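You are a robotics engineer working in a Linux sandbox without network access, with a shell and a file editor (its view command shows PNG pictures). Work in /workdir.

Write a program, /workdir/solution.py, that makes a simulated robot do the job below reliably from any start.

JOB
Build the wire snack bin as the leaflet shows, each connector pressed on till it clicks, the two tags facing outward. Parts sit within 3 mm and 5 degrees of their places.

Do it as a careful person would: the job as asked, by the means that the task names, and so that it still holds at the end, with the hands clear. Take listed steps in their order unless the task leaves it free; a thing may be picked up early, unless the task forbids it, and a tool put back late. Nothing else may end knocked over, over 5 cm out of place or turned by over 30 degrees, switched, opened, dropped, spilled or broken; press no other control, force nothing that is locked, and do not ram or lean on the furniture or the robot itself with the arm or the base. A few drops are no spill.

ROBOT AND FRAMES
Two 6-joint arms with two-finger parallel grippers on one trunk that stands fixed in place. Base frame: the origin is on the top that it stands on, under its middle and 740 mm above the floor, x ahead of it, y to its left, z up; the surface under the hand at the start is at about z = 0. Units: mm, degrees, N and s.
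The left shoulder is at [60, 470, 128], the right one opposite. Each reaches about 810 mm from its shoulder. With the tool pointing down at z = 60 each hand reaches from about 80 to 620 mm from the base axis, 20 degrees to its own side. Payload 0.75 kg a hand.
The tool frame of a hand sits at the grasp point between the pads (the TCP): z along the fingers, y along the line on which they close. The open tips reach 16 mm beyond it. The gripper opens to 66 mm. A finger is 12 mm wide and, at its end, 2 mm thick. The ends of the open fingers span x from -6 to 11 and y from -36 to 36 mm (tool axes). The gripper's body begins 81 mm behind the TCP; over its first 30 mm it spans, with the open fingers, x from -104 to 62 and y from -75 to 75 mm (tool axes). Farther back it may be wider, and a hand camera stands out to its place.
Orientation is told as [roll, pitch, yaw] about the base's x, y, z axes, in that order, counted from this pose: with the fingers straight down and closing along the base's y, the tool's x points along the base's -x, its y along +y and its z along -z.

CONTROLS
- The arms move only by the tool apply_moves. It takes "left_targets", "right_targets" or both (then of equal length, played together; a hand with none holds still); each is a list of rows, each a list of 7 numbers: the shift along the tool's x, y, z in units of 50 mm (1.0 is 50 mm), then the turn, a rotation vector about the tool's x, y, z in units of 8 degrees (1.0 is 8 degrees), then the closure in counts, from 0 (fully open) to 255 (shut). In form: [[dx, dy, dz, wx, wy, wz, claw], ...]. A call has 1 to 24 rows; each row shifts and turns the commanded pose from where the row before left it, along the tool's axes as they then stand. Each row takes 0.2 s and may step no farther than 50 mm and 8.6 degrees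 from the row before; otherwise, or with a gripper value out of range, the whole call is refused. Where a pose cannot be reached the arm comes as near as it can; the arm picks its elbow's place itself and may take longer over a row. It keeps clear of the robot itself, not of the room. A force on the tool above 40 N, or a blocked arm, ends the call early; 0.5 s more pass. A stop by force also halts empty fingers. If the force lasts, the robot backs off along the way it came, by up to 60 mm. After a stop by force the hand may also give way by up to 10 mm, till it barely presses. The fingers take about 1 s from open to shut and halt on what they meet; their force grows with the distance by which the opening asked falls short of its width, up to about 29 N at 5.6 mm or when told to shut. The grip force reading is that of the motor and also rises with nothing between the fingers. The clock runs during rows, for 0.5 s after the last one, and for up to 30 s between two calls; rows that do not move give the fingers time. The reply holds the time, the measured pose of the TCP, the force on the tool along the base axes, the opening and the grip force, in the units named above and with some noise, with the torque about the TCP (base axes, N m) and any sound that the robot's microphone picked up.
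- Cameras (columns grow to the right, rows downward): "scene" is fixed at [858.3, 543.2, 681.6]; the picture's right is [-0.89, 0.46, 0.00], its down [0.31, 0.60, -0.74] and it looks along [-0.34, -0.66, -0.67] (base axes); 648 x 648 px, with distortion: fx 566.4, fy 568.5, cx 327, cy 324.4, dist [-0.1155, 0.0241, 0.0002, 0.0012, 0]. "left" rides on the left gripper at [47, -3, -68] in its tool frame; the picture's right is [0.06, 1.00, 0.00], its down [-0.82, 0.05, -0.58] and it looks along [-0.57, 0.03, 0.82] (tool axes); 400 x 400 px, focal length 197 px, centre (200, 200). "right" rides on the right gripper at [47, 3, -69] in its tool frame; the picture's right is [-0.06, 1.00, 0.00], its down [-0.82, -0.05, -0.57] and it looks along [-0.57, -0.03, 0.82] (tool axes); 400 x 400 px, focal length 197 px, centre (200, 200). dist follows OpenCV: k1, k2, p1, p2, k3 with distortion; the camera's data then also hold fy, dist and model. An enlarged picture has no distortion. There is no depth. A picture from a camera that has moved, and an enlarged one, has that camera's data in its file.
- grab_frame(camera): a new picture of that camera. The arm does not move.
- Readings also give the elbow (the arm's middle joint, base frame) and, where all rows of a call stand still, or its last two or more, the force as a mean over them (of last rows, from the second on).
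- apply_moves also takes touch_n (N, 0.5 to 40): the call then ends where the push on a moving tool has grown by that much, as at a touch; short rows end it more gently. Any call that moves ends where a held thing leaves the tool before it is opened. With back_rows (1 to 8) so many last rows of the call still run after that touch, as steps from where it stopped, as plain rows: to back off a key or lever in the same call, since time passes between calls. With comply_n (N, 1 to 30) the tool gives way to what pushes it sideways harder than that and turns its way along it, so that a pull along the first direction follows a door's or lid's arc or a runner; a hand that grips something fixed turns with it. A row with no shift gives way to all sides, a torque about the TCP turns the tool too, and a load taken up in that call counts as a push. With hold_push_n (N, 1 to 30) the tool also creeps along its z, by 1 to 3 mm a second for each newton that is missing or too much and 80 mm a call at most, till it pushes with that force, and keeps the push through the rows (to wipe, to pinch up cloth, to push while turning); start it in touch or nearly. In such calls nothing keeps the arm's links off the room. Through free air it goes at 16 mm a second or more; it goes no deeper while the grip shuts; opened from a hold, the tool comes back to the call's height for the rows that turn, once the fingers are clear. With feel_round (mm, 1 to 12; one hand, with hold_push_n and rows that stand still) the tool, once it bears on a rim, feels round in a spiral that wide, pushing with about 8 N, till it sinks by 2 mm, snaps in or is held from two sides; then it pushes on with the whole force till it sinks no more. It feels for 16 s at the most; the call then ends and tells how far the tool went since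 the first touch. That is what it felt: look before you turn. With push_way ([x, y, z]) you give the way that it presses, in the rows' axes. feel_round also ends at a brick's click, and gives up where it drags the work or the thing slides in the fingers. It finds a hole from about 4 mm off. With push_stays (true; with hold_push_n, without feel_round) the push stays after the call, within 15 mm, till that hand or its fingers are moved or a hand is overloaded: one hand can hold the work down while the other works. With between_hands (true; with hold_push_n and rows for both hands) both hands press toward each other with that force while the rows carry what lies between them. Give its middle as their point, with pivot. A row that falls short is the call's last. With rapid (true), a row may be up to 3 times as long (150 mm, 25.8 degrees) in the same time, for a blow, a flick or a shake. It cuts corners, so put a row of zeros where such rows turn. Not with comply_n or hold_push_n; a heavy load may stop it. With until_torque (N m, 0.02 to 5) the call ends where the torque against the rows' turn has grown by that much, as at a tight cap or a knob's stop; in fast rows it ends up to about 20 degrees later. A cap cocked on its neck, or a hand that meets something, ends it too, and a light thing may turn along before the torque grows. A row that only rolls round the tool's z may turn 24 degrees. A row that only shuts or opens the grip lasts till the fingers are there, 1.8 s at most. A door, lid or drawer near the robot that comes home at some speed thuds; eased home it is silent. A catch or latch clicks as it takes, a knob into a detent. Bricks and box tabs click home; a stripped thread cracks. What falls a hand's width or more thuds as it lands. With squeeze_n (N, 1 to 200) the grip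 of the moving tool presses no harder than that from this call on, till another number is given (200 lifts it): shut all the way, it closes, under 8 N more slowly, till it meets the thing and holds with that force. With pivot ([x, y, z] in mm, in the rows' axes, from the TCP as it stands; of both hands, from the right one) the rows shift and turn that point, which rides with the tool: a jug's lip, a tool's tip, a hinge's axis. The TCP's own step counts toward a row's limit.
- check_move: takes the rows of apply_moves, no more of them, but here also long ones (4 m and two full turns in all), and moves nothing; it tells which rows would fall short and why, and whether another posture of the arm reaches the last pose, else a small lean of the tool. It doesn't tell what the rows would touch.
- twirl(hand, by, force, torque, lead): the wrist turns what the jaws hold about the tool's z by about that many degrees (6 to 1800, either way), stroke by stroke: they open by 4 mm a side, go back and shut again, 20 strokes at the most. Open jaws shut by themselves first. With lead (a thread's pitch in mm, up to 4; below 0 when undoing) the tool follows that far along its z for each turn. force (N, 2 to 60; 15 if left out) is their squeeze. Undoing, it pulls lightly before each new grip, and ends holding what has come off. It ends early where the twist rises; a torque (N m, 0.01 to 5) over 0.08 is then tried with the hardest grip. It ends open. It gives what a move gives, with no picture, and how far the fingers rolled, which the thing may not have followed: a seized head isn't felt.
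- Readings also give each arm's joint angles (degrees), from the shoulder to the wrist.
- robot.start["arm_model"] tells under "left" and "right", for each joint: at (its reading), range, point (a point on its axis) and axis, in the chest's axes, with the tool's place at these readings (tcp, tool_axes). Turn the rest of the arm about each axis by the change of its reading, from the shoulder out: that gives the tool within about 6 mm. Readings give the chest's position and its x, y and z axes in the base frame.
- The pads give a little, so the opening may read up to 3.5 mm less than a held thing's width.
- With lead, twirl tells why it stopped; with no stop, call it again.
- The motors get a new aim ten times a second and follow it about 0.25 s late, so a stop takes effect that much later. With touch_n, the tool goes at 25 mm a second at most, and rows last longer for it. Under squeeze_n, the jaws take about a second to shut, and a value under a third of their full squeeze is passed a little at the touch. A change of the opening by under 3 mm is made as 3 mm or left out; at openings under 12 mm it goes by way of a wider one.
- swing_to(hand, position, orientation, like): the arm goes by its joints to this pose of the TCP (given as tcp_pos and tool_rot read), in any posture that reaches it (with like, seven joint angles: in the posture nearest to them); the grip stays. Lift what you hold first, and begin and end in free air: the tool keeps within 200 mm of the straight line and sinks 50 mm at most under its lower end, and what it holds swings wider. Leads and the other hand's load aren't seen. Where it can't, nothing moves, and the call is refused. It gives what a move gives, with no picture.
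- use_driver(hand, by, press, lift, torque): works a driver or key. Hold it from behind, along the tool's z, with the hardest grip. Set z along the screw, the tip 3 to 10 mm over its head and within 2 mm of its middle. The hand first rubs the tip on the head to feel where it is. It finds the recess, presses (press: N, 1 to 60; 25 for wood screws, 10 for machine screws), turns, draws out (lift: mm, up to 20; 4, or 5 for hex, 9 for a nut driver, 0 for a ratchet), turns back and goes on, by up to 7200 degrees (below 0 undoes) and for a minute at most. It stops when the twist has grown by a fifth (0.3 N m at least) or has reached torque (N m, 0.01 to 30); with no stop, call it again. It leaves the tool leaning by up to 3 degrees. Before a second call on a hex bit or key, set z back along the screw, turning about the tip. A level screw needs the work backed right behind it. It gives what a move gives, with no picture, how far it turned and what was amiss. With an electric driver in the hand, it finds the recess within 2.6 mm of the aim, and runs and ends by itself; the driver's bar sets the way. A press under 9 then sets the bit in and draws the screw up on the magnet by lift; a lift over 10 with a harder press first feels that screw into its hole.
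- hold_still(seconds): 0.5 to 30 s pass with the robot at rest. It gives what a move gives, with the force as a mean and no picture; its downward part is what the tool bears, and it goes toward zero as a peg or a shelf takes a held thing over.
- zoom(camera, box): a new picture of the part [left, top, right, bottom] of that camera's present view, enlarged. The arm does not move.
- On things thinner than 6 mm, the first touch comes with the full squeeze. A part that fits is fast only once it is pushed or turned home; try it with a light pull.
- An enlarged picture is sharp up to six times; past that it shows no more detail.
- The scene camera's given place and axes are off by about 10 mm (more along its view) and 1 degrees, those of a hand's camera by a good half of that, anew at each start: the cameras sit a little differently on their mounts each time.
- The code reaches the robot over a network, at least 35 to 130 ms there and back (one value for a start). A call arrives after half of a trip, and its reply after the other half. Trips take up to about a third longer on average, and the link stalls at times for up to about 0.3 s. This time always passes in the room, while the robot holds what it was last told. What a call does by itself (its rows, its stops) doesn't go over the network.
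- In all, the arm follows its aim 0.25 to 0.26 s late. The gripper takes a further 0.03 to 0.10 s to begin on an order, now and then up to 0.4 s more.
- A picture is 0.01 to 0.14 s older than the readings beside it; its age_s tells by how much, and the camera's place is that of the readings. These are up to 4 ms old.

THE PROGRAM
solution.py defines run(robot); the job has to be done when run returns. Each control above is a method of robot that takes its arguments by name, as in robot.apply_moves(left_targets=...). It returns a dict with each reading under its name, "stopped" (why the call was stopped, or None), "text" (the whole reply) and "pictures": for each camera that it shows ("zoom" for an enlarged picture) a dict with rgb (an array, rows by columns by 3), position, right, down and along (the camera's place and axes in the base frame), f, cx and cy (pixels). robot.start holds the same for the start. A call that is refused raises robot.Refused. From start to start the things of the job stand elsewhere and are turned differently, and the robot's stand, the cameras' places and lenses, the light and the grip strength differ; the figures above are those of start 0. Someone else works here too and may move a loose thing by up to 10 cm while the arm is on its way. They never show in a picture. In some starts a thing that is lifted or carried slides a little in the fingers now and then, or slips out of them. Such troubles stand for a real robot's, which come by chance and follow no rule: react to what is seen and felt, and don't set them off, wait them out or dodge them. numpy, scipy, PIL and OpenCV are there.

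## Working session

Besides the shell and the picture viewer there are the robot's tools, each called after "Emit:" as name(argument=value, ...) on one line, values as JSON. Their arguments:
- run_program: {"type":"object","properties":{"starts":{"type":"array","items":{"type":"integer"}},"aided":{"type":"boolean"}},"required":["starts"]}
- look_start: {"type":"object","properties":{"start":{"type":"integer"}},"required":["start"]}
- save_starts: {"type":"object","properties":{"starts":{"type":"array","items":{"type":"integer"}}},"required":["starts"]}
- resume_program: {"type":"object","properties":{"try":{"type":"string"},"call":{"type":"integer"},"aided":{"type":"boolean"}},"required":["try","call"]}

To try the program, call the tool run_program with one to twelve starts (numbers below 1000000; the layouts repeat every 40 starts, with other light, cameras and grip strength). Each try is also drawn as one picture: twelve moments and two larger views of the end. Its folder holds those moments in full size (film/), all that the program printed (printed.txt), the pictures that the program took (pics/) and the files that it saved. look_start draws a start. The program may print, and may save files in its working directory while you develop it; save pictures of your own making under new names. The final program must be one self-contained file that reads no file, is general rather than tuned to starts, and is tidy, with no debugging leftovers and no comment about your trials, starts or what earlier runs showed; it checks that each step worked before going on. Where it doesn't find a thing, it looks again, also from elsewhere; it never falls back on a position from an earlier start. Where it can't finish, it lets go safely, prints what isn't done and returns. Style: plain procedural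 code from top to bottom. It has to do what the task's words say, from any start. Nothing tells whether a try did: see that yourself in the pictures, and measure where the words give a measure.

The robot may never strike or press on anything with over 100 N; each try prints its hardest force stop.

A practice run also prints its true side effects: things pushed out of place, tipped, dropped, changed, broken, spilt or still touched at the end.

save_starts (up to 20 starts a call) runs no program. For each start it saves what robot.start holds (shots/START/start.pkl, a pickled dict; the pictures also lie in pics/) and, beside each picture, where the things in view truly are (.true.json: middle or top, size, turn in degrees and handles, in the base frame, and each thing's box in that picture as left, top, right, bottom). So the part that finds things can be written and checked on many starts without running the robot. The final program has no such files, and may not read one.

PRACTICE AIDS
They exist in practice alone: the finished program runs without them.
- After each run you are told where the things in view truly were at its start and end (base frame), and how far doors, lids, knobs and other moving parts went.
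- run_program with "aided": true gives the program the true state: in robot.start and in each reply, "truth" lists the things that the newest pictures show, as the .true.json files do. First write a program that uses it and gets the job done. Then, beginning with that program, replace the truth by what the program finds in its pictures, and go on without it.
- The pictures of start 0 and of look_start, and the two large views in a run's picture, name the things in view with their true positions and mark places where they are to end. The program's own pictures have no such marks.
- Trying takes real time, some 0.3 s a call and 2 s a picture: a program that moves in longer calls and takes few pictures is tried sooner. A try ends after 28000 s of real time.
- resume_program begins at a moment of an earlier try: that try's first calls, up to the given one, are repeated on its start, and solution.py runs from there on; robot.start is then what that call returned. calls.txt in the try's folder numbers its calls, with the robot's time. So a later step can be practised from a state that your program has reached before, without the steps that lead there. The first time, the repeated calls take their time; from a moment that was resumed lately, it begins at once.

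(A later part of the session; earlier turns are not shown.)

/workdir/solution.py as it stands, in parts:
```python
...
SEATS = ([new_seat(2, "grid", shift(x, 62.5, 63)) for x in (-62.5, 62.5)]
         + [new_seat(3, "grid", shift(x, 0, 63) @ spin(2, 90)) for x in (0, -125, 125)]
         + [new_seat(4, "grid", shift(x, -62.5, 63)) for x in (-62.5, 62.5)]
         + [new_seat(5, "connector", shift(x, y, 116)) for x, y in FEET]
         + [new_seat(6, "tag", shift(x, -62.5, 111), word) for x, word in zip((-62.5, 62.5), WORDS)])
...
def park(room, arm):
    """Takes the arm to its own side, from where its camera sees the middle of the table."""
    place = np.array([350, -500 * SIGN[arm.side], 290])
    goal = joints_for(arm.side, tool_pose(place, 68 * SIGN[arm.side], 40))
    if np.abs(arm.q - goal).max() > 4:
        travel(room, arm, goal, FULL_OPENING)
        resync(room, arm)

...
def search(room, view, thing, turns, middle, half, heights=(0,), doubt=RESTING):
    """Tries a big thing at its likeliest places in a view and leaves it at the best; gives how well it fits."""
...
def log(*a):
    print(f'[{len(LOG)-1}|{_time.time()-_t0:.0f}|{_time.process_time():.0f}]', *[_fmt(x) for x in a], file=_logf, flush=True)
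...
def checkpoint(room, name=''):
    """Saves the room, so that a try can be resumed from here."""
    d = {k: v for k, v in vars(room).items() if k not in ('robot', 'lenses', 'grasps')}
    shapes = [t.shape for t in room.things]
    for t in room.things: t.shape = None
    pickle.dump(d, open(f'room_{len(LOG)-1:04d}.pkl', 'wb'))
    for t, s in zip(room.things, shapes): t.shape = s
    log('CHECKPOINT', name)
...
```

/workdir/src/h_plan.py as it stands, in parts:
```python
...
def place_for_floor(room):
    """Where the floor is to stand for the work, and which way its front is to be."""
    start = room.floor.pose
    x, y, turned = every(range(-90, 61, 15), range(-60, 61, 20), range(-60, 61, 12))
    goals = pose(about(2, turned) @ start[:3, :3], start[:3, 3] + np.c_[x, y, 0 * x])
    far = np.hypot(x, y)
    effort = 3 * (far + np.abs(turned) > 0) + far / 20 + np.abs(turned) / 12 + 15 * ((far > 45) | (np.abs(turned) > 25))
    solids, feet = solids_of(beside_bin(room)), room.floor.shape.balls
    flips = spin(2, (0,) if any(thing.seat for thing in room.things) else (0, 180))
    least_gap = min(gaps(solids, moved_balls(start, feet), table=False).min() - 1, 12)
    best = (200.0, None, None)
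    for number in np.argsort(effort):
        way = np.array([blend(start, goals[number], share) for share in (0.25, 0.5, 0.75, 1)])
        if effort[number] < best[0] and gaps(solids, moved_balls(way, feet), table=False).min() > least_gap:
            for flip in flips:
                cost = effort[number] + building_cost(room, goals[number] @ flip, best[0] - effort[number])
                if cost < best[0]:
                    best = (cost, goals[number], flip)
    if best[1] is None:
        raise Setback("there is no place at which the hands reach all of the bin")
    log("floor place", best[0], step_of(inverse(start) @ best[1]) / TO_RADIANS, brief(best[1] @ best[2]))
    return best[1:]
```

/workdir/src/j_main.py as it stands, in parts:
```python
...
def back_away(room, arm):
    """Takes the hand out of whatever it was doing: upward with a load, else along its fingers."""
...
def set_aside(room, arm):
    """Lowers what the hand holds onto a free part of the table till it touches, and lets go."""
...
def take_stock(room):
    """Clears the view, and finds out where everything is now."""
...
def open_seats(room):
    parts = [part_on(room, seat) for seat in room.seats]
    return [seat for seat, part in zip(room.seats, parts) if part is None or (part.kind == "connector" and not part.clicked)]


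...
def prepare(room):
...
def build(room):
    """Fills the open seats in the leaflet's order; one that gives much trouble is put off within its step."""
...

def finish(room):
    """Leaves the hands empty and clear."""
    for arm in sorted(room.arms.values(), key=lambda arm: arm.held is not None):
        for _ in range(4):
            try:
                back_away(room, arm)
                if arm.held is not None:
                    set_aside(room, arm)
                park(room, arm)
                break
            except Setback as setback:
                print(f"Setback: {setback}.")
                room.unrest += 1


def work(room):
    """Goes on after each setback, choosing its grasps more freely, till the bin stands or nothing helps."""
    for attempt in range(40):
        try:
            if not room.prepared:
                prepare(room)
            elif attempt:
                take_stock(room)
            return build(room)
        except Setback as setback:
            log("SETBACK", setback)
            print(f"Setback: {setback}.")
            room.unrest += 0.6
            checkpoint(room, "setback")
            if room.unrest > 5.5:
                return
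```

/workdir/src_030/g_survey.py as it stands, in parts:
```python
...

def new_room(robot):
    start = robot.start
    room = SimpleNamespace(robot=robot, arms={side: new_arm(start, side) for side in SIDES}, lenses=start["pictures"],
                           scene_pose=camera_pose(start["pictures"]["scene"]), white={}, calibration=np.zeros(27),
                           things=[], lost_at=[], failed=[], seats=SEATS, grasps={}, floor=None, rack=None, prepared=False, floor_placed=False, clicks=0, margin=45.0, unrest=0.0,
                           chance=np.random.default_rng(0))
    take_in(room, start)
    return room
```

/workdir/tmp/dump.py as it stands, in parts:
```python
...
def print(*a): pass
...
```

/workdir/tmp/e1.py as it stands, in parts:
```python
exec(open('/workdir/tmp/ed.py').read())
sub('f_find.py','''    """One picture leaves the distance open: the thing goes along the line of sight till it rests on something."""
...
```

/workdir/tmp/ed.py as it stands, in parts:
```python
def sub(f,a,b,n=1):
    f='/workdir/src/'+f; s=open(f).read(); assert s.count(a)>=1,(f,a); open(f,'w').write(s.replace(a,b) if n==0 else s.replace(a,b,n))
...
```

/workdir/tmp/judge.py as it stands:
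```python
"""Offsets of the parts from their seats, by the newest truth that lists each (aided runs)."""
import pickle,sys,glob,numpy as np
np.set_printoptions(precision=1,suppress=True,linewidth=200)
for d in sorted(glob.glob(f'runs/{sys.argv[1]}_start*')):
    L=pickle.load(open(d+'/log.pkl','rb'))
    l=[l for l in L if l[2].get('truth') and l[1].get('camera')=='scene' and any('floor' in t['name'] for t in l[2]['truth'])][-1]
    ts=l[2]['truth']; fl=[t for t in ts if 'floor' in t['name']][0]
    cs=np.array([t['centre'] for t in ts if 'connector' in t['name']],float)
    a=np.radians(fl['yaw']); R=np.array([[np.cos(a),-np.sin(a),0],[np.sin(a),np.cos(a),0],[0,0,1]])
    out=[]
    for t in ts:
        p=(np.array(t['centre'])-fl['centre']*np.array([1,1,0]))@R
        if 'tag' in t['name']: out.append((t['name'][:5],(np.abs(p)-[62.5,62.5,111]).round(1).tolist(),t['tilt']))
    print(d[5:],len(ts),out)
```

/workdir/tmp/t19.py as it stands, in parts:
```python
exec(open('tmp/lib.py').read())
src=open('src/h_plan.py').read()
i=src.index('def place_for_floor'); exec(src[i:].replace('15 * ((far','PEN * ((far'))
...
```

```bash
cd /workdir; cat > /tmp/e.py <<'E'
exec(open('tmp/ed.py').read())
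sub('h_plan.py','+ 15 * ((far > 45)','+ 7 * ((far > 45)')
sub('g_survey.py','''                           things=[], lost_at=[], failed=[], seats=SEATS, grasps={}, floor=None, rack=None, prepared=False, floor_placed=False, clicks=0, margin=45.0, unrest=0.0,
                           chance=np.random.default_rng(0))''','''                           things=[], lost_at=[], failed=[], seats=SEATS, grasps={}, floor=None, rack=None, clicks=0,
                           prepared=False, floor_placed=False, margin=45.0, unrest=0.0, chance=np.random.default_rng(0))''')
sub('g_survey.py','''def new_room(robot):
''','''def new_room(robot):
    """All that the program knows. `margin` is the distance kept on the way; `unrest` grows with each setback."""
''')
s=open('src/j_main.py').read()
i=s.index('def finish(room):')
s=s[:i]+'''def work(room):
    """Goes on after each setback, choosing its grasps more freely, till the bin stands or nothing helps."""
    for attempt in range(40):
        try:
            if not room.prepared:
                prepare(room)
            elif attempt:
                take_stock(room)
            build(room)
            return True
        except Exception as setback:
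            log("SETBACK", setback, "" if isinstance(setback, Setback) else _tb.format_exc())
            print(f"Setback: {setback}.")
            room.unrest += 0.6
            checkpoint(room, "setback")
            if room.unrest > 5.5:
                break
    return False


def finish(room):
    """Leaves the hands empty and clear."""
    for arm in sorted(room.arms.values(), key=lambda arm: arm.held is not None):
        for _ in range(4):
            try:
                back_away(room, arm)
                if arm.held is not None:
                    set_aside(room, arm)
                park(room, arm)
                break
            except Exception as setback:
                log("SETBACK", setback, "" if isinstance(setback, Setback) else _tb.format_exc())
                print(f"Setback: {setback}.")
                room.unrest += 1


def run(robot):
    room = new_room(robot)
    done = work(room)
    finish(room)
    print("The bin is built." if done else "The bin is not finished, or its last check failed.")
    for seat in open_seats(room):
        print(f"Not done: a {seat.kind} of the leaflet's step {seat.stage}.")
'''
open('src/j_main.py','w').write(s)
E
python3 /tmp/e.py; cat > final.py <<'E'
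"""Writes solution.py without the development logging."""
import glob,re,ast,sys
s=''.join(open(f).read() for f in sorted(glob.glob('src/*.py')))
s=''.join(l for l in s.splitlines(True) if not re.match(r'\s*(log|checkpoint)\(',l))
ast.parse(s)
assert not re.search(r'\b(brief|true_of|checkpoint|_tb)\b',s)
open(sys.argv[1] if len(sys.argv)>1 else 'solution.py','w').write(s)
E
python3 final.py tmp/final.py; python3 tmp/undef.py tmp/final.py; awk 'length>120' tmp/final.py | wc -l; awk 'length>130' tmp/final.py | wc -l;  wc tmp/final.py; ./build.sh e13; python3 tmp/undef.py solution.py; rm -rf runs/024_* runs/025_* runs/026_*; df -h . | tail -1; cp -r src src_031
```

```text
unused ['run']
unused local stray_wires {'lines'}
34
4
  2311  14795 115015 tmp/final.py
unused ['_os', 'run']
unused local stray_wires {'lines'}
/dev/vda        252G   11G   71G  13% /
```

Emit:
run_program(starts=[83,123,81,82,84,86,87,89,91,92,93,94], aided=true)

```text
start 83: the program ran to its end; ended at 1777 s after 1354 calls; force stops 0; side effects: none; picture: runs/031_start83/film.png
truly, at the start (base frame, mm): wire bin floor middle [518.0, 102.0, 10.0], turned -9.0 degrees; wire grid middle [650.0, -148.0, 67.0], turned 101.0 degrees; wire grid middle [614.0, -154.0, 67.0], turned 101.0 degrees; wire grid middle [578.0, -161.0, 67.0], turned 101.0 degrees; wire grid middle [541.0, -168.0, 67.0], turned 101.0 degrees; wire grid middle [505.0, -175.0, 67.0], turned 101.0 degrees; wire grid middle [468.0, -181.0, 67.0], turned 101.0 degrees; wire grid middle [432.0, -188.0, 67.0], turned 101.0 degrees; sweet tag middle [425.0, 405.0, 36.0], turned 90.0 degrees; salty tag middle [422.0, 262.0, 6.0], turned 177.0 degrees; slotted connector middle [625.0, 261.0, 16.0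], turned -9.0 degrees; slotted connector middle [627.0, 457.0, 17.0], turned 27.0 degrees; slotted connector middle [562.0, 280.0, 19.0], turned -168.0 degrees; slotted connector middle [558.0, 439.0, 19.0], turned 144.0 degrees; slotted connector middle [485.0, 320.0, 19.0], turned -170.0 degrees; slotted connector middle [485.0, 400.0, 19.0], turned -145.0 degrees
truly, at the end (base frame, mm): wire bin floor middle [512.0, 100.0, 10.0], turned 47.0 degrees; wire grid middle [509.0, 188.0, 63.0], turned -43.0 degrees; wire grid middle [424.0, 97.0, 63.0], turned -43.0 degrees; wire grid middle [597.0, 191.0, 63.0], turned 47.0 degrees; wire grid middle [512.0, 100.0, 63.0], turned 137.0 degrees; wire grid middle [427.0, 9.0, 63.0], turned 146.0 degrees; wire grid middle [600.0, 103.0, 63.0], turned 137.0 degrees; wire grid middle [515.0, 12.0, 63.0], turned -31.0 degrees; sweet tag middle [508.0, 187.0, 112.0], turned -133.0 degrees; salty tag middle [424.0, 98.0, 112.0], turned -132.0 degrees; slotted connector middle [552.0, 234.0, 116.0], turned -43.0 degrees; slotted connector middle [466.0, 143.0, 116.0], turned -43.0 degrees; slotted connector middle [643.0, 149.0, 116.0], turned -133.0 degrees; slotted connector middle [557.0, 57.0, 116.0], turned 137.0 degrees; slotted connector middle [472.0, -34.0, 116.0], turned -44.0 degrees; slotted connector middle [381.0, 52.0, 116.0], turned 136.0 degrees
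solution.py:2087: UserWarning: Gimbal lock detected. Setting third angle to zero since it is not possible to uniquely determine all angles.
  step = plan(room, thing, seat)
Setback: the floor is not where it should be.
Setback: no grasp brings the tag to its place.

start 123: the program ran to its end; ended at 1701 s after 1329 calls; force stops 0; side effects: none; picture: runs/031_start123/film.png
truly, at the start (base frame, mm): wire bin floor middle [518.0, 102.0, 10.0], turned -9.0 degrees; wire grid middle [650.0, -148.0, 67.0], turned 101.0 degrees; wire grid middle [614.0, -154.0, 67.0], turned 101.0 degrees; wire grid middle [578.0, -161.0, 67.0], turned 101.0 degrees; wire grid middle [541.0, -168.0, 67.0], turned 101.0 degrees; wire grid middle [505.0, -175.0, 67.0], turned 101.0 degrees; wire grid middle [468.0, -181.0, 67.0], turned 101.0 degrees; wire grid middle [432.0, -188.0, 67.0], turned 101.0 degrees; sweet tag middle [425.0, 405.0, 36.0], turned 90.0 degrees; salty tag middle [422.0, 262.0, 6.0], turned 177.0 degrees; slotted connector middle [625.0, 261.0, 16.0], turned -9.0 degrees; slotted connector middle [627.0, 457.0, 17.0], turned 27.0 degrees; slotted connector middle [562.0, 280.0, 19.0], turned -168.0 degrees; slotted connector middle [558.0, 439.0, 19.0], turned 144.0 degrees; slotted connector middle [485.0, 320.0, 19.0], turned -170.0 degrees; slotted connector middle [485.0, 400.0, 19.0], turned -145.0 degrees
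truly, at the end (base frame, mm): wire bin floor middle [501.0, 96.0, 10.0], turned 47.0 degrees; wire grid middle [497.0, 185.0, 63.0], turned 137.0 degrees; wire grid middle [412.0, 93.0, 63.0], turned -133.0 degrees; wire grid middle [586.0, 188.0, 63.0], turned -36.0 degrees; wire grid middle [501.0, 96.0, 63.0], turned 137.0 degrees; wire grid middle [416.0, 5.0, 63.0], turned 144.0 degrees; wire grid middle [589.0, 100.0, 63.0], turned -43.0 degrees; wire grid middle [504.0, 8.0, 63.0], turned -40.0 degrees; sweet tag middle [497.0, 185.0, 112.0], turned -133.0 degrees; salty tag middle [413.0, 94.0, 112.0], turned -133.0 degrees; slotted connector middle [540.0, 231.0, 116.0], turned -43.0 degrees; slotted connector middle [462.0, -38.0, 116.0], turned -43.0 degrees; slotted connector middle [455.0, 139.0, 116.0], turned -133.0 degrees; slotted connector middle [631.0, 146.0, 116.0], turned 137.0 degrees; slotted connector middle [546.0, 54.0, 116.0], turned -133.0 degrees; slotted connector middle [370.0, 47.0, 116.0], turned 137.0 degrees
Setback: the left hand meets something.
Setback: no grasp brings the tag to its place.
solution.py:2087: UserWarning: Gimbal lock detected. Setting third angle to zero since it is not possible to uniquely determine all angles.
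  step = plan(room, thing, seat)

start 81: the program ran to its end; ended at 1619 s after 1262 calls; force stops 0; side effects: none; picture: runs/031_start81/film.png
truly, at the start (base frame, mm): wire bin floor middle [506.0, -3.0, 10.0], turned -172.0 degrees; wire grid middle [604.0, -286.0, 67.0], turned 90.0 degrees; wire grid middle [567.0, -286.0, 67.0], turned 90.0 degrees; wire grid middle [530.0, -286.0, 67.0], turned 90.0 degrees; wire grid middle [493.0, -286.0, 67.0], turned 90.0 degrees; wire grid middle [456.0, -285.0, 67.0], turned 90.0 degrees; wire grid middle [419.0, -285.0, 67.0], turned 90.0 degrees; wire grid middle [382.0, -285.0, 67.0], turned 90.0 degrees; sweet tag middle [507.0, 401.0, 14.0], turned -148.0 degrees; salty tag middle [524.0, 235.0, 14.0], turned -1.0 degrees; slotted connector middle [336.0, 354.0, 16.0], turned -99.0 degrees; slotted connector middle [612.0, 236.0, 17.0], turned -48.0 degrees; slotted connector middle [473.0, 270.0, 19.0], turned 136.0 degrees; slotted connector middle [378.0, 212.0, 16.0], turned -5.0 degrees; slotted connector middle [478.0, 331.0, 19.0], turned -105.0 degrees; slotted connector middle [406.0, 387.0, 19.0], turned -81.0 degrees
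truly, at the end (base frame, mm): wire bin floor middle [492.0, -9.0, 10.0], turned -172.0 degrees; wire grid middle [545.0, 61.0, 63.0], turned 98.0 degrees; wire grid middle [421.0, 44.0, 63.0], turned -172.0 degrees; wire grid middle [492.0, -9.0, 63.0], turned 109.0 degrees; wire grid middle [616.0, 8.0, 63.0], turned 98.0 degrees; wire grid middle [368.0, -26.0, 63.0], turned 98.0 degrees; wire grid middle [563.0, -63.0, 63.0], turned -72.0 degrees; wire grid middle [438.0, -80.0, 63.0], turned 8.0 degrees; sweet tag middle [545.0, 61.0, 112.0], turned -173.0 degrees; salty tag middle [421.0, 44.0, 112.0], turned -173.0 degrees; slotted connector middle [483.0, 53.0, 116.0], turned 8.0 degrees; slotted connector middle [607.0, 70.0, 116.0], turned -82.0 degrees; slotted connector middle [624.0, -54.0, 116.0], turned 8.0 degrees; slotted connector middle [377.0, -88.0, 116.0], turned 9.0 degrees; slotted connector middle [501.0, -71.0, 116.0], turned -82.0 degrees; slotted connector middle [360.0, 35.0, 116.0], turned -172.0 degrees
solution.py:2087: UserWarning: Gimbal lock detected. Setting third angle to zero since it is not possible to uniquely determine all angles.
  step = plan(room, thing, seat)
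Setback: the connector does not click.

start 82: the program ran to its end; ended at 1695 s after 1351 calls; force stops 0; side effects: none; picture: runs/031_start82/film.png
truly, at the start (base frame, mm): wire bin floor middle [492.0, 25.0, 10.0], turned 148.0 degrees; wire grid middle [580.0, -258.0, 67.0], turned 99.0 degrees; wire grid middle [544.0, -264.0, 67.0], turned 99.0 degrees; wire grid middle [507.0, -271.0, 67.0], turned 99.0 degrees; wire grid middle [471.0, -277.0, 67.0], turned 99.0 degrees; wire grid middle [434.0, -283.0, 67.0], turned 99.0 degrees; wire grid middle [398.0, -289.0, 67.0], turned 99.0 degrees; wire grid middle [361.0, -295.0, 67.0], turned 99.0 degrees; sweet tag middle [450.0, 267.0, 14.0], turned -112.0 degrees; salty tag middle [404.0, 294.0, 14.0], turned 96.0 degrees; slotted connector middle [604.0, 231.0, 19.0], turned -172.0 degrees; slotted connector middle [596.0, 394.0, 19.0], turned 25.0 degrees; slotted connector middle [501.0, 236.0, 19.0], turned 82.0 degrees; slotted connector middle [515.0, 302.0, 19.0], turned -92.0 degrees; slotted connector middle [504.0, 371.0, 19.0], turned 89.0 degrees; slotted connector middle [412.0, 406.0, 16.0], turned 177.0 degrees
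truly, at the end (base frame, mm): wire bin floor middle [461.0, 19.0, 10.0], turned 147.0 degrees; wire grid middle [443.0, 105.0, 63.0], turned -33.0 degrees; wire grid middle [548.0, 37.0, 63.0], turned -33.0 degrees; wire grid middle [356.0, 87.0, 63.0], turned -112.0 degrees; wire grid middle [461.0, 19.0, 63.0], turned -112.0 degrees; wire grid middle [566.0, -50.0, 63.0], turned -112.0 degrees; wire grid middle [374.0, 0.0, 63.0], turned -112.0 degrees; wire grid middle [479.0, -68.0, 63.0], turned -112.0 degrees; sweet tag middle [549.0, 36.0, 112.0], turned 147.0 degrees; salty tag middle [443.0, 105.0, 112.0], turned 147.0 degrees; slotted connector middle [427.0, -34.0, 116.0], turned 146.0 degrees; slotted connector middle [531.0, -102.0, 116.0], turned 57.0 degrees; slotted connector middle [322.0, 35.0, 116.0], turned 57.0 degrees; slotted connector middle [600.0, 3.0, 116.0], turned 147.0 degrees; slotted connector middle [495.0, 71.0, 116.0], turned -33.0 degrees; slotted connector middle [390.0, 139.0, 116.0], turned -34.0 degrees
solution.py:2087: UserWarning: Gimbal lock detected. Setting third angle to zero since it is not possible to uniquely determine all angles.
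  step = plan(room, thing, seat)

start 84: the program ran to its end; ended at 1375 s after 1078 calls; force stops 0; side effects: none; picture: runs/031_start84/film.png
truly, at the start (base frame, mm): wire bin floor middle [440.0, 185.0, 10.0], turned -2.0 degrees; wire grid middle [590.0, -91.0, 67.0], turned 107.0 degrees; wire grid middle [554.0, -102.0, 67.0], turned 107.0 degrees; wire grid middle [519.0, -112.0, 67.0], turned 107.0 degrees; wire grid middle [484.0, -123.0, 67.0], turned 107.0 degrees; wire grid middle [448.0, -133.0, 67.0], turned 107.0 degrees; wire grid middle [413.0, -144.0, 67.0], turned 107.0 degrees; wire grid middle [377.0, -155.0, 67.0], turned 107.0 degrees; sweet tag middle [375.0, 455.0, 36.0], turned 90.0 degrees; salty tag middle [375.0, 365.0, 36.0], turned 90.0 degrees; slotted connector middle [599.0, 339.0, 19.0], turned 11.0 degrees; slotted connector middle [612.0, 419.0, 17.0], turned 35.0 degrees; slotted connector middle [538.0, 361.0, 19.0], turned -97.0 degrees; slotted connector middle [505.0, 450.0, 19.0], turned 165.0 degrees; slotted connector middle [436.0, 342.0, 19.0], turned 169.0 degrees; slotted connector middle [435.0, 450.0, 19.0], turned -145.0 degrees
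truly, at the end (base frame, mm): wire bin floor middle [439.0, 184.0, 10.0], turned -3.0 degrees; wire grid middle [505.0, 243.0, 63.0], turned -3.0 degrees; wire grid middle [380.0, 250.0, 63.0], turned -93.0 degrees; wire grid middle [439.0, 184.0, 63.0], turned 94.0 degrees; wire grid middle [564.0, 178.0, 63.0], turned 87.0 degrees; wire grid middle [314.0, 191.0, 63.0], turned 177.0 degrees; wire grid middle [498.0, 119.0, 63.0], turned 86.0 degrees; wire grid middle [373.0, 125.0, 63.0], turned 177.0 degrees; sweet tag middle [506.0, 243.0, 112.0], turned 177.0 degrees; salty tag middle [379.0, 250.0, 112.0], turned 177.0 degrees; slotted connector middle [561.0, 115.0, 116.0], turned -3.0 degrees; slotted connector middle [442.0, 247.0, 116.0], turned -94.0 degrees; slotted connector middle [318.0, 253.0, 116.0], turned -94.0 degrees; slotted connector middle [436.0, 122.0, 116.0], turned 87.0 degrees; slotted connector middle [567.0, 240.0, 116.0], turned -93.0 degrees; slotted connector middle [311.0, 129.0, 116.0], turned 176.0 degrees
Setback: the connector is not where it should be.

start 86: the program ran to its end; ended at 1525 s after 1168 calls; force stops 0; side effects: none; picture: runs/031_start86/film.png
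truly, at the start (base frame, mm): wire bin floor middle [415.0, -16.0, 10.0], turned 100.0 degrees; wire grid middle [579.0, -301.0, 67.0], turned 82.0 degrees; wire grid middle [542.0, -296.0, 67.0], turned 82.0 degrees; wire grid middle [505.0, -291.0, 67.0], turned 82.0 degrees; wire grid middle [469.0, -286.0, 67.0], turned 82.0 degrees; wire grid middle [432.0, -281.0, 67.0], turned 82.0 degrees; wire grid middle [396.0, -276.0, 67.0], turned 82.0 degrees; wire grid middle [359.0, -271.0, 67.0], turned 82.0 degrees; sweet tag middle [371.0, 344.0, 36.0], turned 94.0 degrees; salty tag middle [377.0, 254.0, 36.0], turned 94.0 degrees; slotted connector middle [615.0, 230.0, 16.0], turned -1.0 degrees; slotted connector middle [590.0, 358.0, 19.0], turned -28.0 degrees; slotted connector middle [502.0, 222.0, 19.0], turned -44.0 degrees; slotted connector middle [501.0, 347.0, 19.0], turned 169.0 degrees; slotted connector middle [424.0, 232.0, 19.0], turned 16.0 degrees; slotted connector middle [431.0, 343.0, 19.0], turned -141.0 degrees
truly, at the end (base frame, mm): wire bin floor middle [418.0, -16.0, 10.0], turned 100.0 degrees; wire grid middle [346.0, 34.0, 63.0], turned 100.0 degrees; wire grid middle [368.0, -89.0, 63.0], turned 100.0 degrees; wire grid middle [396.0, 107.0, 63.0], turned 100.0 degrees; wire grid middle [418.0, -16.0, 63.0], turned 10.0 degrees; wire grid middle [491.0, -66.0, 63.0], turned 11.0 degrees; wire grid middle [441.0, -139.0, 63.0], turned 10.0 degrees; wire grid middle [469.0, 57.0, 63.0], turned 100.0 degrees; sweet tag middle [345.0, 36.0, 112.0], turned -79.0 degrees; salty tag middle [368.0, -88.0, 112.0], turned -80.0 degrees; slotted connector middle [458.0, 119.0, 116.0], turned 10.0 degrees; slotted connector middle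 [335.0, 96.0, 116.0], turned -80.0 degrees; slotted connector middle [357.0, -27.0, 116.0], turned -80.0 degrees; slotted connector middle [480.0, -4.0, 116.0], turned 100.0 degrees; slotted connector middle [379.0, -150.0, 116.0], turned 101.0 degrees; slotted connector middle [502.0, -127.0, 116.0], turned -80.0 degrees
Setback: the leaflet is not to be seen.
Setback: the tag is not where it should be.

start 87: the program ran to its end; ended at 2270 s after 1817 calls; force stops 1, the hardest at 44 N; side effects: none; picture: runs/031_start87/film.png
truly, at the start (base frame, mm): wire bin floor middle [478.0, 51.0, 10.0], turned -162.0 degrees; wire grid middle [589.0, -199.0, 67.0], turned 89.0 degrees; wire grid middle [552.0, -198.0, 67.0], turned 89.0 degrees; wire grid middle [515.0, -197.0, 67.0], turned 89.0 degrees; wire grid middle [478.0, -197.0, 67.0], turned 89.0 degrees; wire grid middle [441.0, -196.0, 67.0], turned 89.0 degrees; wire grid middle [404.0, -196.0, 67.0], turned 89.0 degrees; wire grid middle [367.0, -195.0, 67.0], turned 89.0 degrees; sweet tag middle [375.0, 355.0, 36.0], turned 90.0 degrees; salty tag middle [419.0, 418.0, 6.0], turned 6.0 degrees; slotted connector middle [585.0, 231.0, 19.0], turned -86.0 degrees; slotted connector middle [352.0, 237.0, 19.0], turned 134.0 degrees; slotted connector middle [504.0, 232.0, 19.0], turned 107.0 degrees; slotted connector middle [502.0, 329.0, 19.0], turned 79.0 degrees; slotted connector middle [424.0, 274.0, 19.0], turned 20.0 degrees; slotted connector middle [435.0, 350.0, 19.0], turned -145.0 degrees
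truly, at the end (base frame, mm): wire bin floor middle [454.0, 23.0, 10.0], turned 165.0 degrees; wire grid middle [377.0, -22.0, 63.0], turned -105.0 degrees; wire grid middle [498.0, -54.0, 63.0], turned -105.0 degrees; wire grid middle [454.0, 23.0, 63.0], turned 165.0 degrees; wire grid middle [333.0, 54.0, 63.0], turned -15.0 degrees; wire grid middle [575.0, -9.0, 63.0], turned -108.0 degrees; wire grid middle [409.0, 99.0, 63.0], turned 165.0 degrees; wire grid middle [530.0, 67.0, 63.0], turned 165.0 degrees; sweet tag middle [309.0, 327.0, 36.0], turned 121.0 degrees; salty tag middle [378.0, 460.0, 5.0], turned 37.0 degrees; slotted connector middle [349.0, 115.0, 116.0], turned -106.0 degrees; slotted connector middle [350.0, 222.0, 19.0], turned 125.0 degrees; slotted connector middle [590.0, 51.0, 116.0], turned 75.0 degrees; slotted connector middle [317.0, -6.0, 116.0], turned 76.0 degrees; slotted connector middle [438.0, -38.0, 116.0], turned -15.0 degrees; slotted connector middle [559.0, -70.0, 116.0], turned 165.0 degrees
Setback: the left hand's camera does not find the floor.
Setback: the left arm was stopped: stopped in row 3 (left hand): the arm was blocked; the commanded pose is now the measured one.
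Setback: the floor is not where it should be.
Setback: the connector does not click.
Setback: the connector is not where it should be.
solution.py:2087: UserWarning: Gimbal lock detected. Setting third angle to zero since it is not possible to uniquely determine all angles.
  step = plan(room, thing, seat)
Setback: the fingers do not have the connector as they should.
Setback: the fingers do not have the connector as they should.
Setback: the fingers do not have the connector as they should.
Setback: the fingers do not have the connector as they should.
Setback: the fingers do not have the connector as they should.
Setback: the fingers do not have the connector as they should.
Setback: the left arm was stopped: stopped in row 2 (left hand): the force on the tool passed its limit at 44 N (the readings are from after the stop); the commanded pose is now the measured one.
Setback: the fingers do not have the connector as they should.
Setback: the fingers do not have the connector as they should.
Setback: the connector is not where it should be.

start 89: the program ran to its end; ended at 1588 s after 1221 calls; force stops 0; side effects: none; picture: runs/031_start89/film.png
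truly, at the start (base frame, mm): wire bin floor middle [471.0, 11.0, 10.0], turned -173.0 degrees; wire grid middle [583.0, -197.0, 67.0], turned 100.0 degrees; wire grid middle [546.0, -203.0, 67.0], turned 100.0 degrees; wire grid middle [510.0, -210.0, 67.0], turned 100.0 degrees; wire grid middle [473.0, -216.0, 67.0], turned 100.0 degrees; wire grid middle [437.0, -223.0, 67.0], turned 100.0 degrees; wire grid middle [400.0, -229.0, 67.0], turned 100.0 degrees; wire grid middle [364.0, -235.0, 67.0], turned 100.0 degrees; sweet tag middle [375.0, 355.0, 36.0], turned 90.0 degrees; salty tag middle [415.0, 212.0, 12.0], turned -172.0 degrees; slotted connector middle [613.0, 252.0, 16.0], turned 112.0 degrees; slotted connector middle [613.0, 388.0, 16.0], turned 117.0 degrees; slotted connector middle [503.0, 227.0, 19.0], turned -100.0 degrees; slotted connector middle [501.0, 386.0, 19.0], turned 179.0 degrees; slotted connector middle [487.0, 293.0, 19.0], turned 46.0 degrees; slotted connector middle [415.0, 355.0, 19.0], turned -93.0 degrees
truly, at the end (base frame, mm): wire bin floor middle [471.0, 9.0, 10.0], turned -173.0 degrees; wire grid middle [526.0, 78.0, 63.0], turned -173.0 degrees; wire grid middle [401.0, 63.0, 63.0], turned -83.0 degrees; wire grid middle [471.0, 8.0, 63.0], turned -173.0 degrees; wire grid middle [595.0, 23.0, 63.0], turned 97.0 degrees; wire grid middle [347.0, -6.0, 63.0], turned 97.0 degrees; wire grid middle [541.0, -46.0, 63.0], turned -84.0 degrees; wire grid middle [416.0, -61.0, 63.0], turned 7.0 degrees; sweet tag middle [526.0, 78.0, 112.0], turned -174.0 degrees; salty tag middle [401.0, 63.0, 112.0], turned -174.0 degrees; slotted connector middle [588.0, 85.0, 116.0], turned 97.0 degrees; slotted connector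 middle [464.0, 71.0, 116.0], turned 97.0 degrees; slotted connector middle [354.0, -68.0, 116.0], turned 97.0 degrees; slotted connector middle [340.0, 56.0, 116.0], turned -174.0 degrees; slotted connector middle [478.0, -54.0, 116.0], turned -84.0 degrees; slotted connector middle [602.0, -39.0, 116.0], turned 97.0 degrees

start 91: the program ran to its end; ended at 1667 s after 1285 calls; force stops 0; side effects: none; picture: runs/031_start91/film.png
truly, at the start (base frame, mm): wire bin floor middle [469.0, 41.0, 10.0], turned -17.0 degrees; wire grid middle [590.0, -186.0, 67.0], turned 106.0 degrees; wire grid middle [555.0, -196.0, 67.0], turned 106.0 degrees; wire grid middle [519.0, -207.0, 67.0], turned 106.0 degrees; wire grid middle [483.0, -217.0, 67.0], turned 106.0 degrees; wire grid middle [448.0, -227.0, 67.0], turned 106.0 degrees; wire grid middle [412.0, -237.0, 67.0], turned 106.0 degrees; wire grid middle [377.0, -247.0, 67.0], turned 106.0 degrees; sweet tag middle [375.0, 355.0, 36.0], turned 90.0 degrees; salty tag middle [358.0, 210.0, 11.0], turned -46.0 degrees; slotted connector middle [529.0, 209.0, 16.0], turned 91.0 degrees; slotted connector middle [614.0, 385.0, 16.0], turned 107.0 degrees; slotted connector middle [505.0, 270.0, 19.0], turned 140.0 degrees; slotted connector middle [506.0, 366.0, 19.0], turned -157.0 degrees; slotted connector middle [441.0, 283.0, 19.0], turned -137.0 degrees; slotted connector middle [419.0, 354.0, 19.0], turned -129.0 degrees
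truly, at the end (base frame, mm): wire bin floor middle [442.0, 44.0, 10.0], turned -28.0 degrees; wire grid middle [417.0, 128.0, 63.0], turned 62.0 degrees; wire grid middle [527.0, 70.0, 63.0], turned 64.0 degrees; wire grid middle [332.0, 103.0, 63.0], turned -111.0 degrees; wire grid middle [442.0, 44.0, 63.0], turned -111.0 degrees; wire grid middle [552.0, -15.0, 63.0], turned -111.0 degrees; wire grid middle [357.0, 18.0, 63.0], turned 61.0 degrees; wire grid middle [468.0, -41.0, 63.0], turned 152.0 degrees; sweet tag middle [526.0, 70.0, 112.0], turned 152.0 degrees; salty tag middle [416.0, 129.0, 112.0], turned 152.0 degrees; slotted connector middle [472.0, 99.0, 116.0], turned 62.0 degrees; slotted connector middle [361.0, 158.0, 116.0], turned 62.0 degrees; slotted connector middle [523.0, -70.0, 116.0], turned -118.0 degrees; slotted connector middle [302.0, 48.0, 116.0], turned 152.0 degrees; slotted connector middle [413.0, -11.0, 116.0], turned -118.0 degrees; slotted connector middle [582.0, 40.0, 116.0], turned 62.0 degrees
solution.py:2087: UserWarning: Gimbal lock detected. Setting third angle to zero since it is not possible to uniquely determine all angles.
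  step = plan(room, thing, seat)
Setback: the fingers do not have the grid as they should.
Setback: no grasp brings the tag to its place.

start 92: the program ran to its end; ended at 1709 s after 1282 calls; force stops 0; side effects: none; picture: runs/031_start92/film.png
truly, at the start (base frame, mm): wire bin floor middle [513.0, 114.0, 10.0], turned -39.0 degrees; wire grid middle [591.0, -207.0, 67.0], turned 73.0 degrees; wire grid middle [556.0, -196.0, 67.0], turned 73.0 degrees; wire grid middle [521.0, -185.0, 67.0], turned 73.0 degrees; wire grid middle [485.0, -175.0, 67.0], turned 73.0 degrees; wire grid middle [450.0, -164.0, 67.0], turned 73.0 degrees; wire grid middle [415.0, -153.0, 67.0], turned 73.0 degrees; wire grid middle [379.0, -142.0, 67.0], turned 73.0 degrees; sweet tag middle [375.0, 455.0, 36.0], turned 90.0 degrees; salty tag middle [412.0, 318.0, 14.0], turned 25.0 degrees; slotted connector middle [586.0, 409.0, 19.0], turned 82.0 degrees; slotted connector middle [585.0, 477.0, 19.0], turned 45.0 degrees; slotted connector middle [511.0, 461.0, 19.0], turned 171.0 degrees; slotted connector middle [455.0, 497.0, 19.0], turned -109.0 degrees; slotted connector middle [435.0, 370.0, 19.0], turned -170.0 degrees; slotted connector middle [428.0, 428.0, 19.0], turned -42.0 degrees
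truly, at the end (base frame, mm): wire bin floor middle [481.0, 127.0, 10.0], turned -67.0 degrees; wire grid middle [399.0, 160.0, 63.0], turned 113.0 degrees; wire grid middle [448.0, 45.0, 63.0], turned -67.0 degrees; wire grid middle [432.0, 242.0, 63.0], turned -67.0 degrees; wire grid middle [481.0, 127.0, 63.0], turned 23.0 degrees; wire grid middle [530.0, 12.0, 63.0], turned 35.0 degrees; wire grid middle [515.0, 209.0, 63.0], turned 34.0 degrees; wire grid middle [563.0, 94.0, 63.0], turned -145.0 degrees; sweet tag middle [399.0, 159.0, 112.0], turned -67.0 degrees; salty tag middle [448.0, 45.0, 112.0], turned -67.0 degrees; slotted connector middle [490.0, 266.0, 116.0], turned 24.0 degrees; slotted connector middle [539.0, 151.0, 116.0], turned 23.0 degrees; slotted connector middle [375.0, 217.0, 116.0], turned 23.0 degrees; slotted connector middle [424.0, 102.0, 116.0], turned -157.0 degrees; slotted connector middle [588.0, 36.0, 116.0], turned -67.0 degrees; slotted connector middle [473.0, -13.0, 116.0], turned -158.0 degrees
solution.py:1918: UserWarning: Gimbal lock detected. Setting third angle to zero since it is not possible to uniquely determine all angles.
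  travel(room, giver, joints_for(giver.side, step.place @ inverse(giver.grip)))
Setback: the connector does not click.
Setback: the floor is not where it should be.

start 93: the program ran to its end; ended at 1603 s after 1252 calls; force stops 0; side effects: none; picture: runs/031_start93/film.png
truly, at the start (base frame, mm): wire bin floor middle [493.0, 71.0, 10.0], turned -23.0 degrees; wire grid middle [584.0, -251.0, 67.0], turned 83.0 degrees; wire grid middle [548.0, -247.0, 67.0], turned 83.0 degrees; wire grid middle [511.0, -242.0, 67.0], turned 83.0 degrees; wire grid middle [474.0, -238.0, 67.0], turned 83.0 degrees; wire grid middle [438.0, -234.0, 67.0], turned 83.0 degrees; wire grid middle [401.0, -229.0, 67.0], turned 83.0 degrees; wire grid middle [364.0, -225.0, 67.0], turned 83.0 degrees; sweet tag middle [418.0, 414.0, 6.0], turned -23.0 degrees; salty tag middle [375.0, 265.0, 36.0], turned 90.0 degrees; slotted connector middle [612.0, 273.0, 16.0], turned 66.0 degrees; slotted connector middle [584.0, 376.0, 19.0], turned 120.0 degrees; slotted connector middle [505.0, 270.0, 19.0], turned 140.0 degrees; slotted connector middle [505.0, 350.0, 19.0], turned 165.0 degrees; slotted connector middle [435.0, 270.0, 19.0], turned -170.0 degrees; slotted connector middle [435.0, 350.0, 19.0], turned -145.0 degrees
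truly, at the end (base frame, mm): wire bin floor middle [449.0, 71.0, 10.0], turned -23.0 degrees; wire grid middle [367.0, 37.0, 63.0], turned -23.0 degrees; wire grid middle [483.0, -11.0, 63.0], turned -112.0 degrees; wire grid middle [333.0, 119.0, 63.0], turned 79.0 degrees; wire grid middle [449.0, 71.0, 63.0], turned 79.0 degrees; wire grid middle [564.0, 23.0, 63.0], turned -22.0 degrees; wire grid middle [415.0, 153.0, 63.0], turned -113.0 degrees; wire grid middle [530.0, 105.0, 63.0], turned 158.0 degrees; sweet tag middle [368.0, 37.0, 112.0], turned -22.0 degrees; salty tag middle [482.0, -11.0, 112.0], turned -22.0 degrees; slotted connector middle [357.0, 177.0, 116.0], turned 68.0 degrees; slotted connector middle [540.0, -35.0, 116.0], turned -22.0 degrees; slotted connector middle [588.0, 81.0, 116.0], turned 158.0 degrees; slotted connector middle [425.0, 13.0, 116.0], turned 67.0 degrees; slotted connector middle [473.0, 129.0, 116.0], turned -113.0 degrees; slotted connector middle [309.0, 61.0, 116.0], turned 157.0 degrees

start 94: the program ran to its end; ended at 2039 s after 1673 calls; force stops 0; side effects: none; picture: runs/031_start94/film.png
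truly, at the start (base frame, mm): wire bin floor middle [531.0, -108.0, 10.0], turned -46.0 degrees; wire grid middle [661.0, -386.0, 67.0], turned 85.0 degrees; wire grid middle [624.0, -382.0, 67.0], turned 85.0 degrees; wire grid middle [587.0, -379.0, 67.0], turned 85.0 degrees; wire grid middle [550.0, -375.0, 67.0], turned 85.0 degrees; wire grid middle [513.0, -372.0, 67.0], turned 85.0 degrees; wire grid middle [476.0, -368.0, 67.0], turned 85.0 degrees; wire grid middle [440.0, -365.0, 67.0], turned 85.0 degrees; sweet tag middle [425.0, 255.0, 36.0], turned 90.0 degrees; salty tag middle [506.0, 105.0, 6.0], turned 151.0 degrees; slotted connector middle [650.0, 170.0, 19.0], turned -69.0 degrees; slotted connector middle [398.0, 110.0, 16.0], turned 113.0 degrees; slotted connector middle [544.0, 194.0, 19.0], turned -3.0 degrees; slotted connector middle [572.0, 292.0, 19.0], turned 111.0 degrees; slotted connector middle [485.0, 170.0, 19.0], turned -170.0 degrees; slotted connector middle [473.0, 258.0, 19.0], turned 132.0 degrees
truly, at the end (base frame, mm): wire bin floor middle [534.0, -133.0, 10.0], turned -26.0 degrees; wire grid middle [451.0, -163.0, 63.0], turned -116.0 degrees; wire grid middle [563.0, -217.0, 63.0], turned 64.0 degrees; wire grid middle [421.0, -79.0, 63.0], turned 153.0 degrees; wire grid middle [534.0, -134.0, 63.0], turned 64.0 degrees; wire grid middle [647.0, -188.0, 63.0], turned 75.0 degrees; wire grid middle [505.0, -50.0, 63.0], turned 64.0 degrees; wire grid middle [618.0, -105.0, 63.0], turned 75.0 degrees; sweet tag middle [451.0, -163.0, 112.0], turned -26.0 degrees; salty tag middle [562.0, -217.0, 112.0], turned -26.0 degrees; slotted connector middle [449.0, -23.0, 116.0], turned -116.0 degrees; slotted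 connector middle [619.0, -244.0, 116.0], turned -116.0 degrees; slotted connector middle [561.0, -77.0, 116.0], turned -116.0 degrees; slotted connector middle [394.0, -135.0, 116.0], turned 64.0 degrees; slotted connector middle [507.0, -190.0, 116.0], turned 154.0 degrees; slotted connector middle [674.0, -132.0, 116.0], turned 64.0 degrees
solution.py:2087: UserWarning: Gimbal lock detected. Setting third angle to zero since it is not possible to uniquely determine all angles.
  step = plan(room, thing, seat)
Setback: the connector is not where it should be.
Setback: the left hand meets something.
Setback: the left hand meets something.
Setback: the left hand meets something.
```

```bash
cd /workdir; python3 tmp/judge.py 031; grep -e SETBACK -e "CHECKPOINT [cgst]" -e "STEP slide" runs/031_start87/log.txt | grep -v "CHECKPOINT setback" | cut -c1-170; cat tmp/ctx.sh
```

```text
031_start123 16 [('sweet', [-0.1, 1.1, 1.0], 0), ('salty', [-1.0, 0.5, 1.0], 0)]
031_start81 16 [('sweet', [-0.3, -0.6, 1.0], 0), ('salty', [0.4, -0.1, 1.0], 0)]
031_start82 16 [('sweet', [2.0, -0.3, 1.0], 0), ('salty', [-0.6, -0.2, 1.0], 0)]
031_start83 16 [('sweet', [-1.6, -0.2, 1.0], 0), ('salty', [-1.0, 0.5, 1.0], 0)]
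031_start84 16 [('sweet', [1.3, -0.1, 1.0], 0), ('salty', [0.9, 0.3, 1.0], 0)]
031_start86 16 [('sweet', [1.4, 0.4, 1.0], 0), ('salty', [-0.3, -0.8, 1.0], 0)]
031_start87 16 [('sweet', [156.2, 193.6, -75.0], 0), ('salty', [124.0, 339.9, -106.0], 90)]
031_start89 16 [('sweet', [0.5, -0.7, 1.0], 0), ('salty', [0.4, -0.4, 1.0], 0)]
031_start91 16 [('sweet', [-0.5, -0.1, 1.0], 0), ('salty', [0.4, 0.3, 1.0], 0)]
031_start92 16 [('sweet', [-1.0, 0.5, 1.0], 0), ('salty', [0.1, -0.1, 1.0], 0)]
031_start93 16 [('sweet', [-1.2, 0.4, 1.0], 0), ('salty', [-0.1, 0.1, 1.0], 0)]
031_start94 16 [('sweet', [-1.1, 0.8, 1.0], 0), ('salty', [-0.5, 0.7, 1.0], 0)]
[12|41|9] CHECKPOINT surveyed
[19|71|15] SETBACK the left hand's camera does not find the floor 
[32|103|23] CHECKPOINT surveyed
[86|348|58] CHECKPOINT calibrated
[86|405|90] STEP slide right [-125.0, -62.5] [381.2, -47.1, 24.9, 180.0, 0.0, -116.9]
[160|521|97] CHECKPOINT grid
[221|620|103] CHECKPOINT grid
[272|693|107] CHECKPOINT grid
[334|796|112] CHECKPOINT grid
[404|926|122] CHECKPOINT grid
[463|1034|125] CHECKPOINT grid
[541|1164|131] CHECKPOINT grid
[554|1184|133] SETBACK the left arm was stopped: stopped in row 3 (left hand): the arm was blocked; the commanded pose is now the measured one 
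[722|1447|145] CHECKPOINT connector
[856|1613|153] CHECKPOINT connector
[1008|1868|169] CHECKPOINT connector
[1245|2431|185] SETBACK the floor is not where it should be 
[1405|2761|195] SETBACK the connector does not click 
[1434|2808|198] CHECKPOINT connector
[1445|2825|200] SETBACK the connector is not where it should be 
[1541|3070|264] CHECKPOINT connector
[1556|3107|269] SETBACK the fingers do not have the connector as they should 
[1584|3154|275] SETBACK the fingers do not have the connector as they should 
[1612|3202|281] SETBACK the fingers do not have the connector as they should 
[1638|3251|287] SETBACK the fingers do not have the connector as they should 
[1667|3302|293] SETBACK the fingers do not have the connector as they should 
[1706|3408|299] SETBACK the fingers do not have the connector as they should 
[1730|3446|305] SETBACK the left arm was stopped: stopped in row 2 (left hand): the force on the tool passed its limit at 44 N (the readings are from after the stop); the
[1762|3493|311] SETBACK the fingers do not have the connector as they should 
[1793|3546|317] SETBACK the fingers do not have the connector as they should 
[1815|3572|321] SETBACK the connector is not where it should be 
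#!/bin/bash
# usage: ctx.sh RUNDIR FROM TO [width]: log lines between those call numbers
awk -F'[][|]' -v a=$2 -v b=$3 '/^\[/{n=$2} n>=a && n<=b' runs/$1/log.txt | grep -v -e 'connector?' -e 'hardest press of base' | sed -E 's/^\[([0-9]+)\|[0-9]+\|[0-9]+\]/\1/; s/, /,/g; s/travel (left|right) ([0-9]+) spare ([-0-9.]+) goal \[[^]]*\]/travel \1 \2 \3/' | cut -c1-${4:-200}
```

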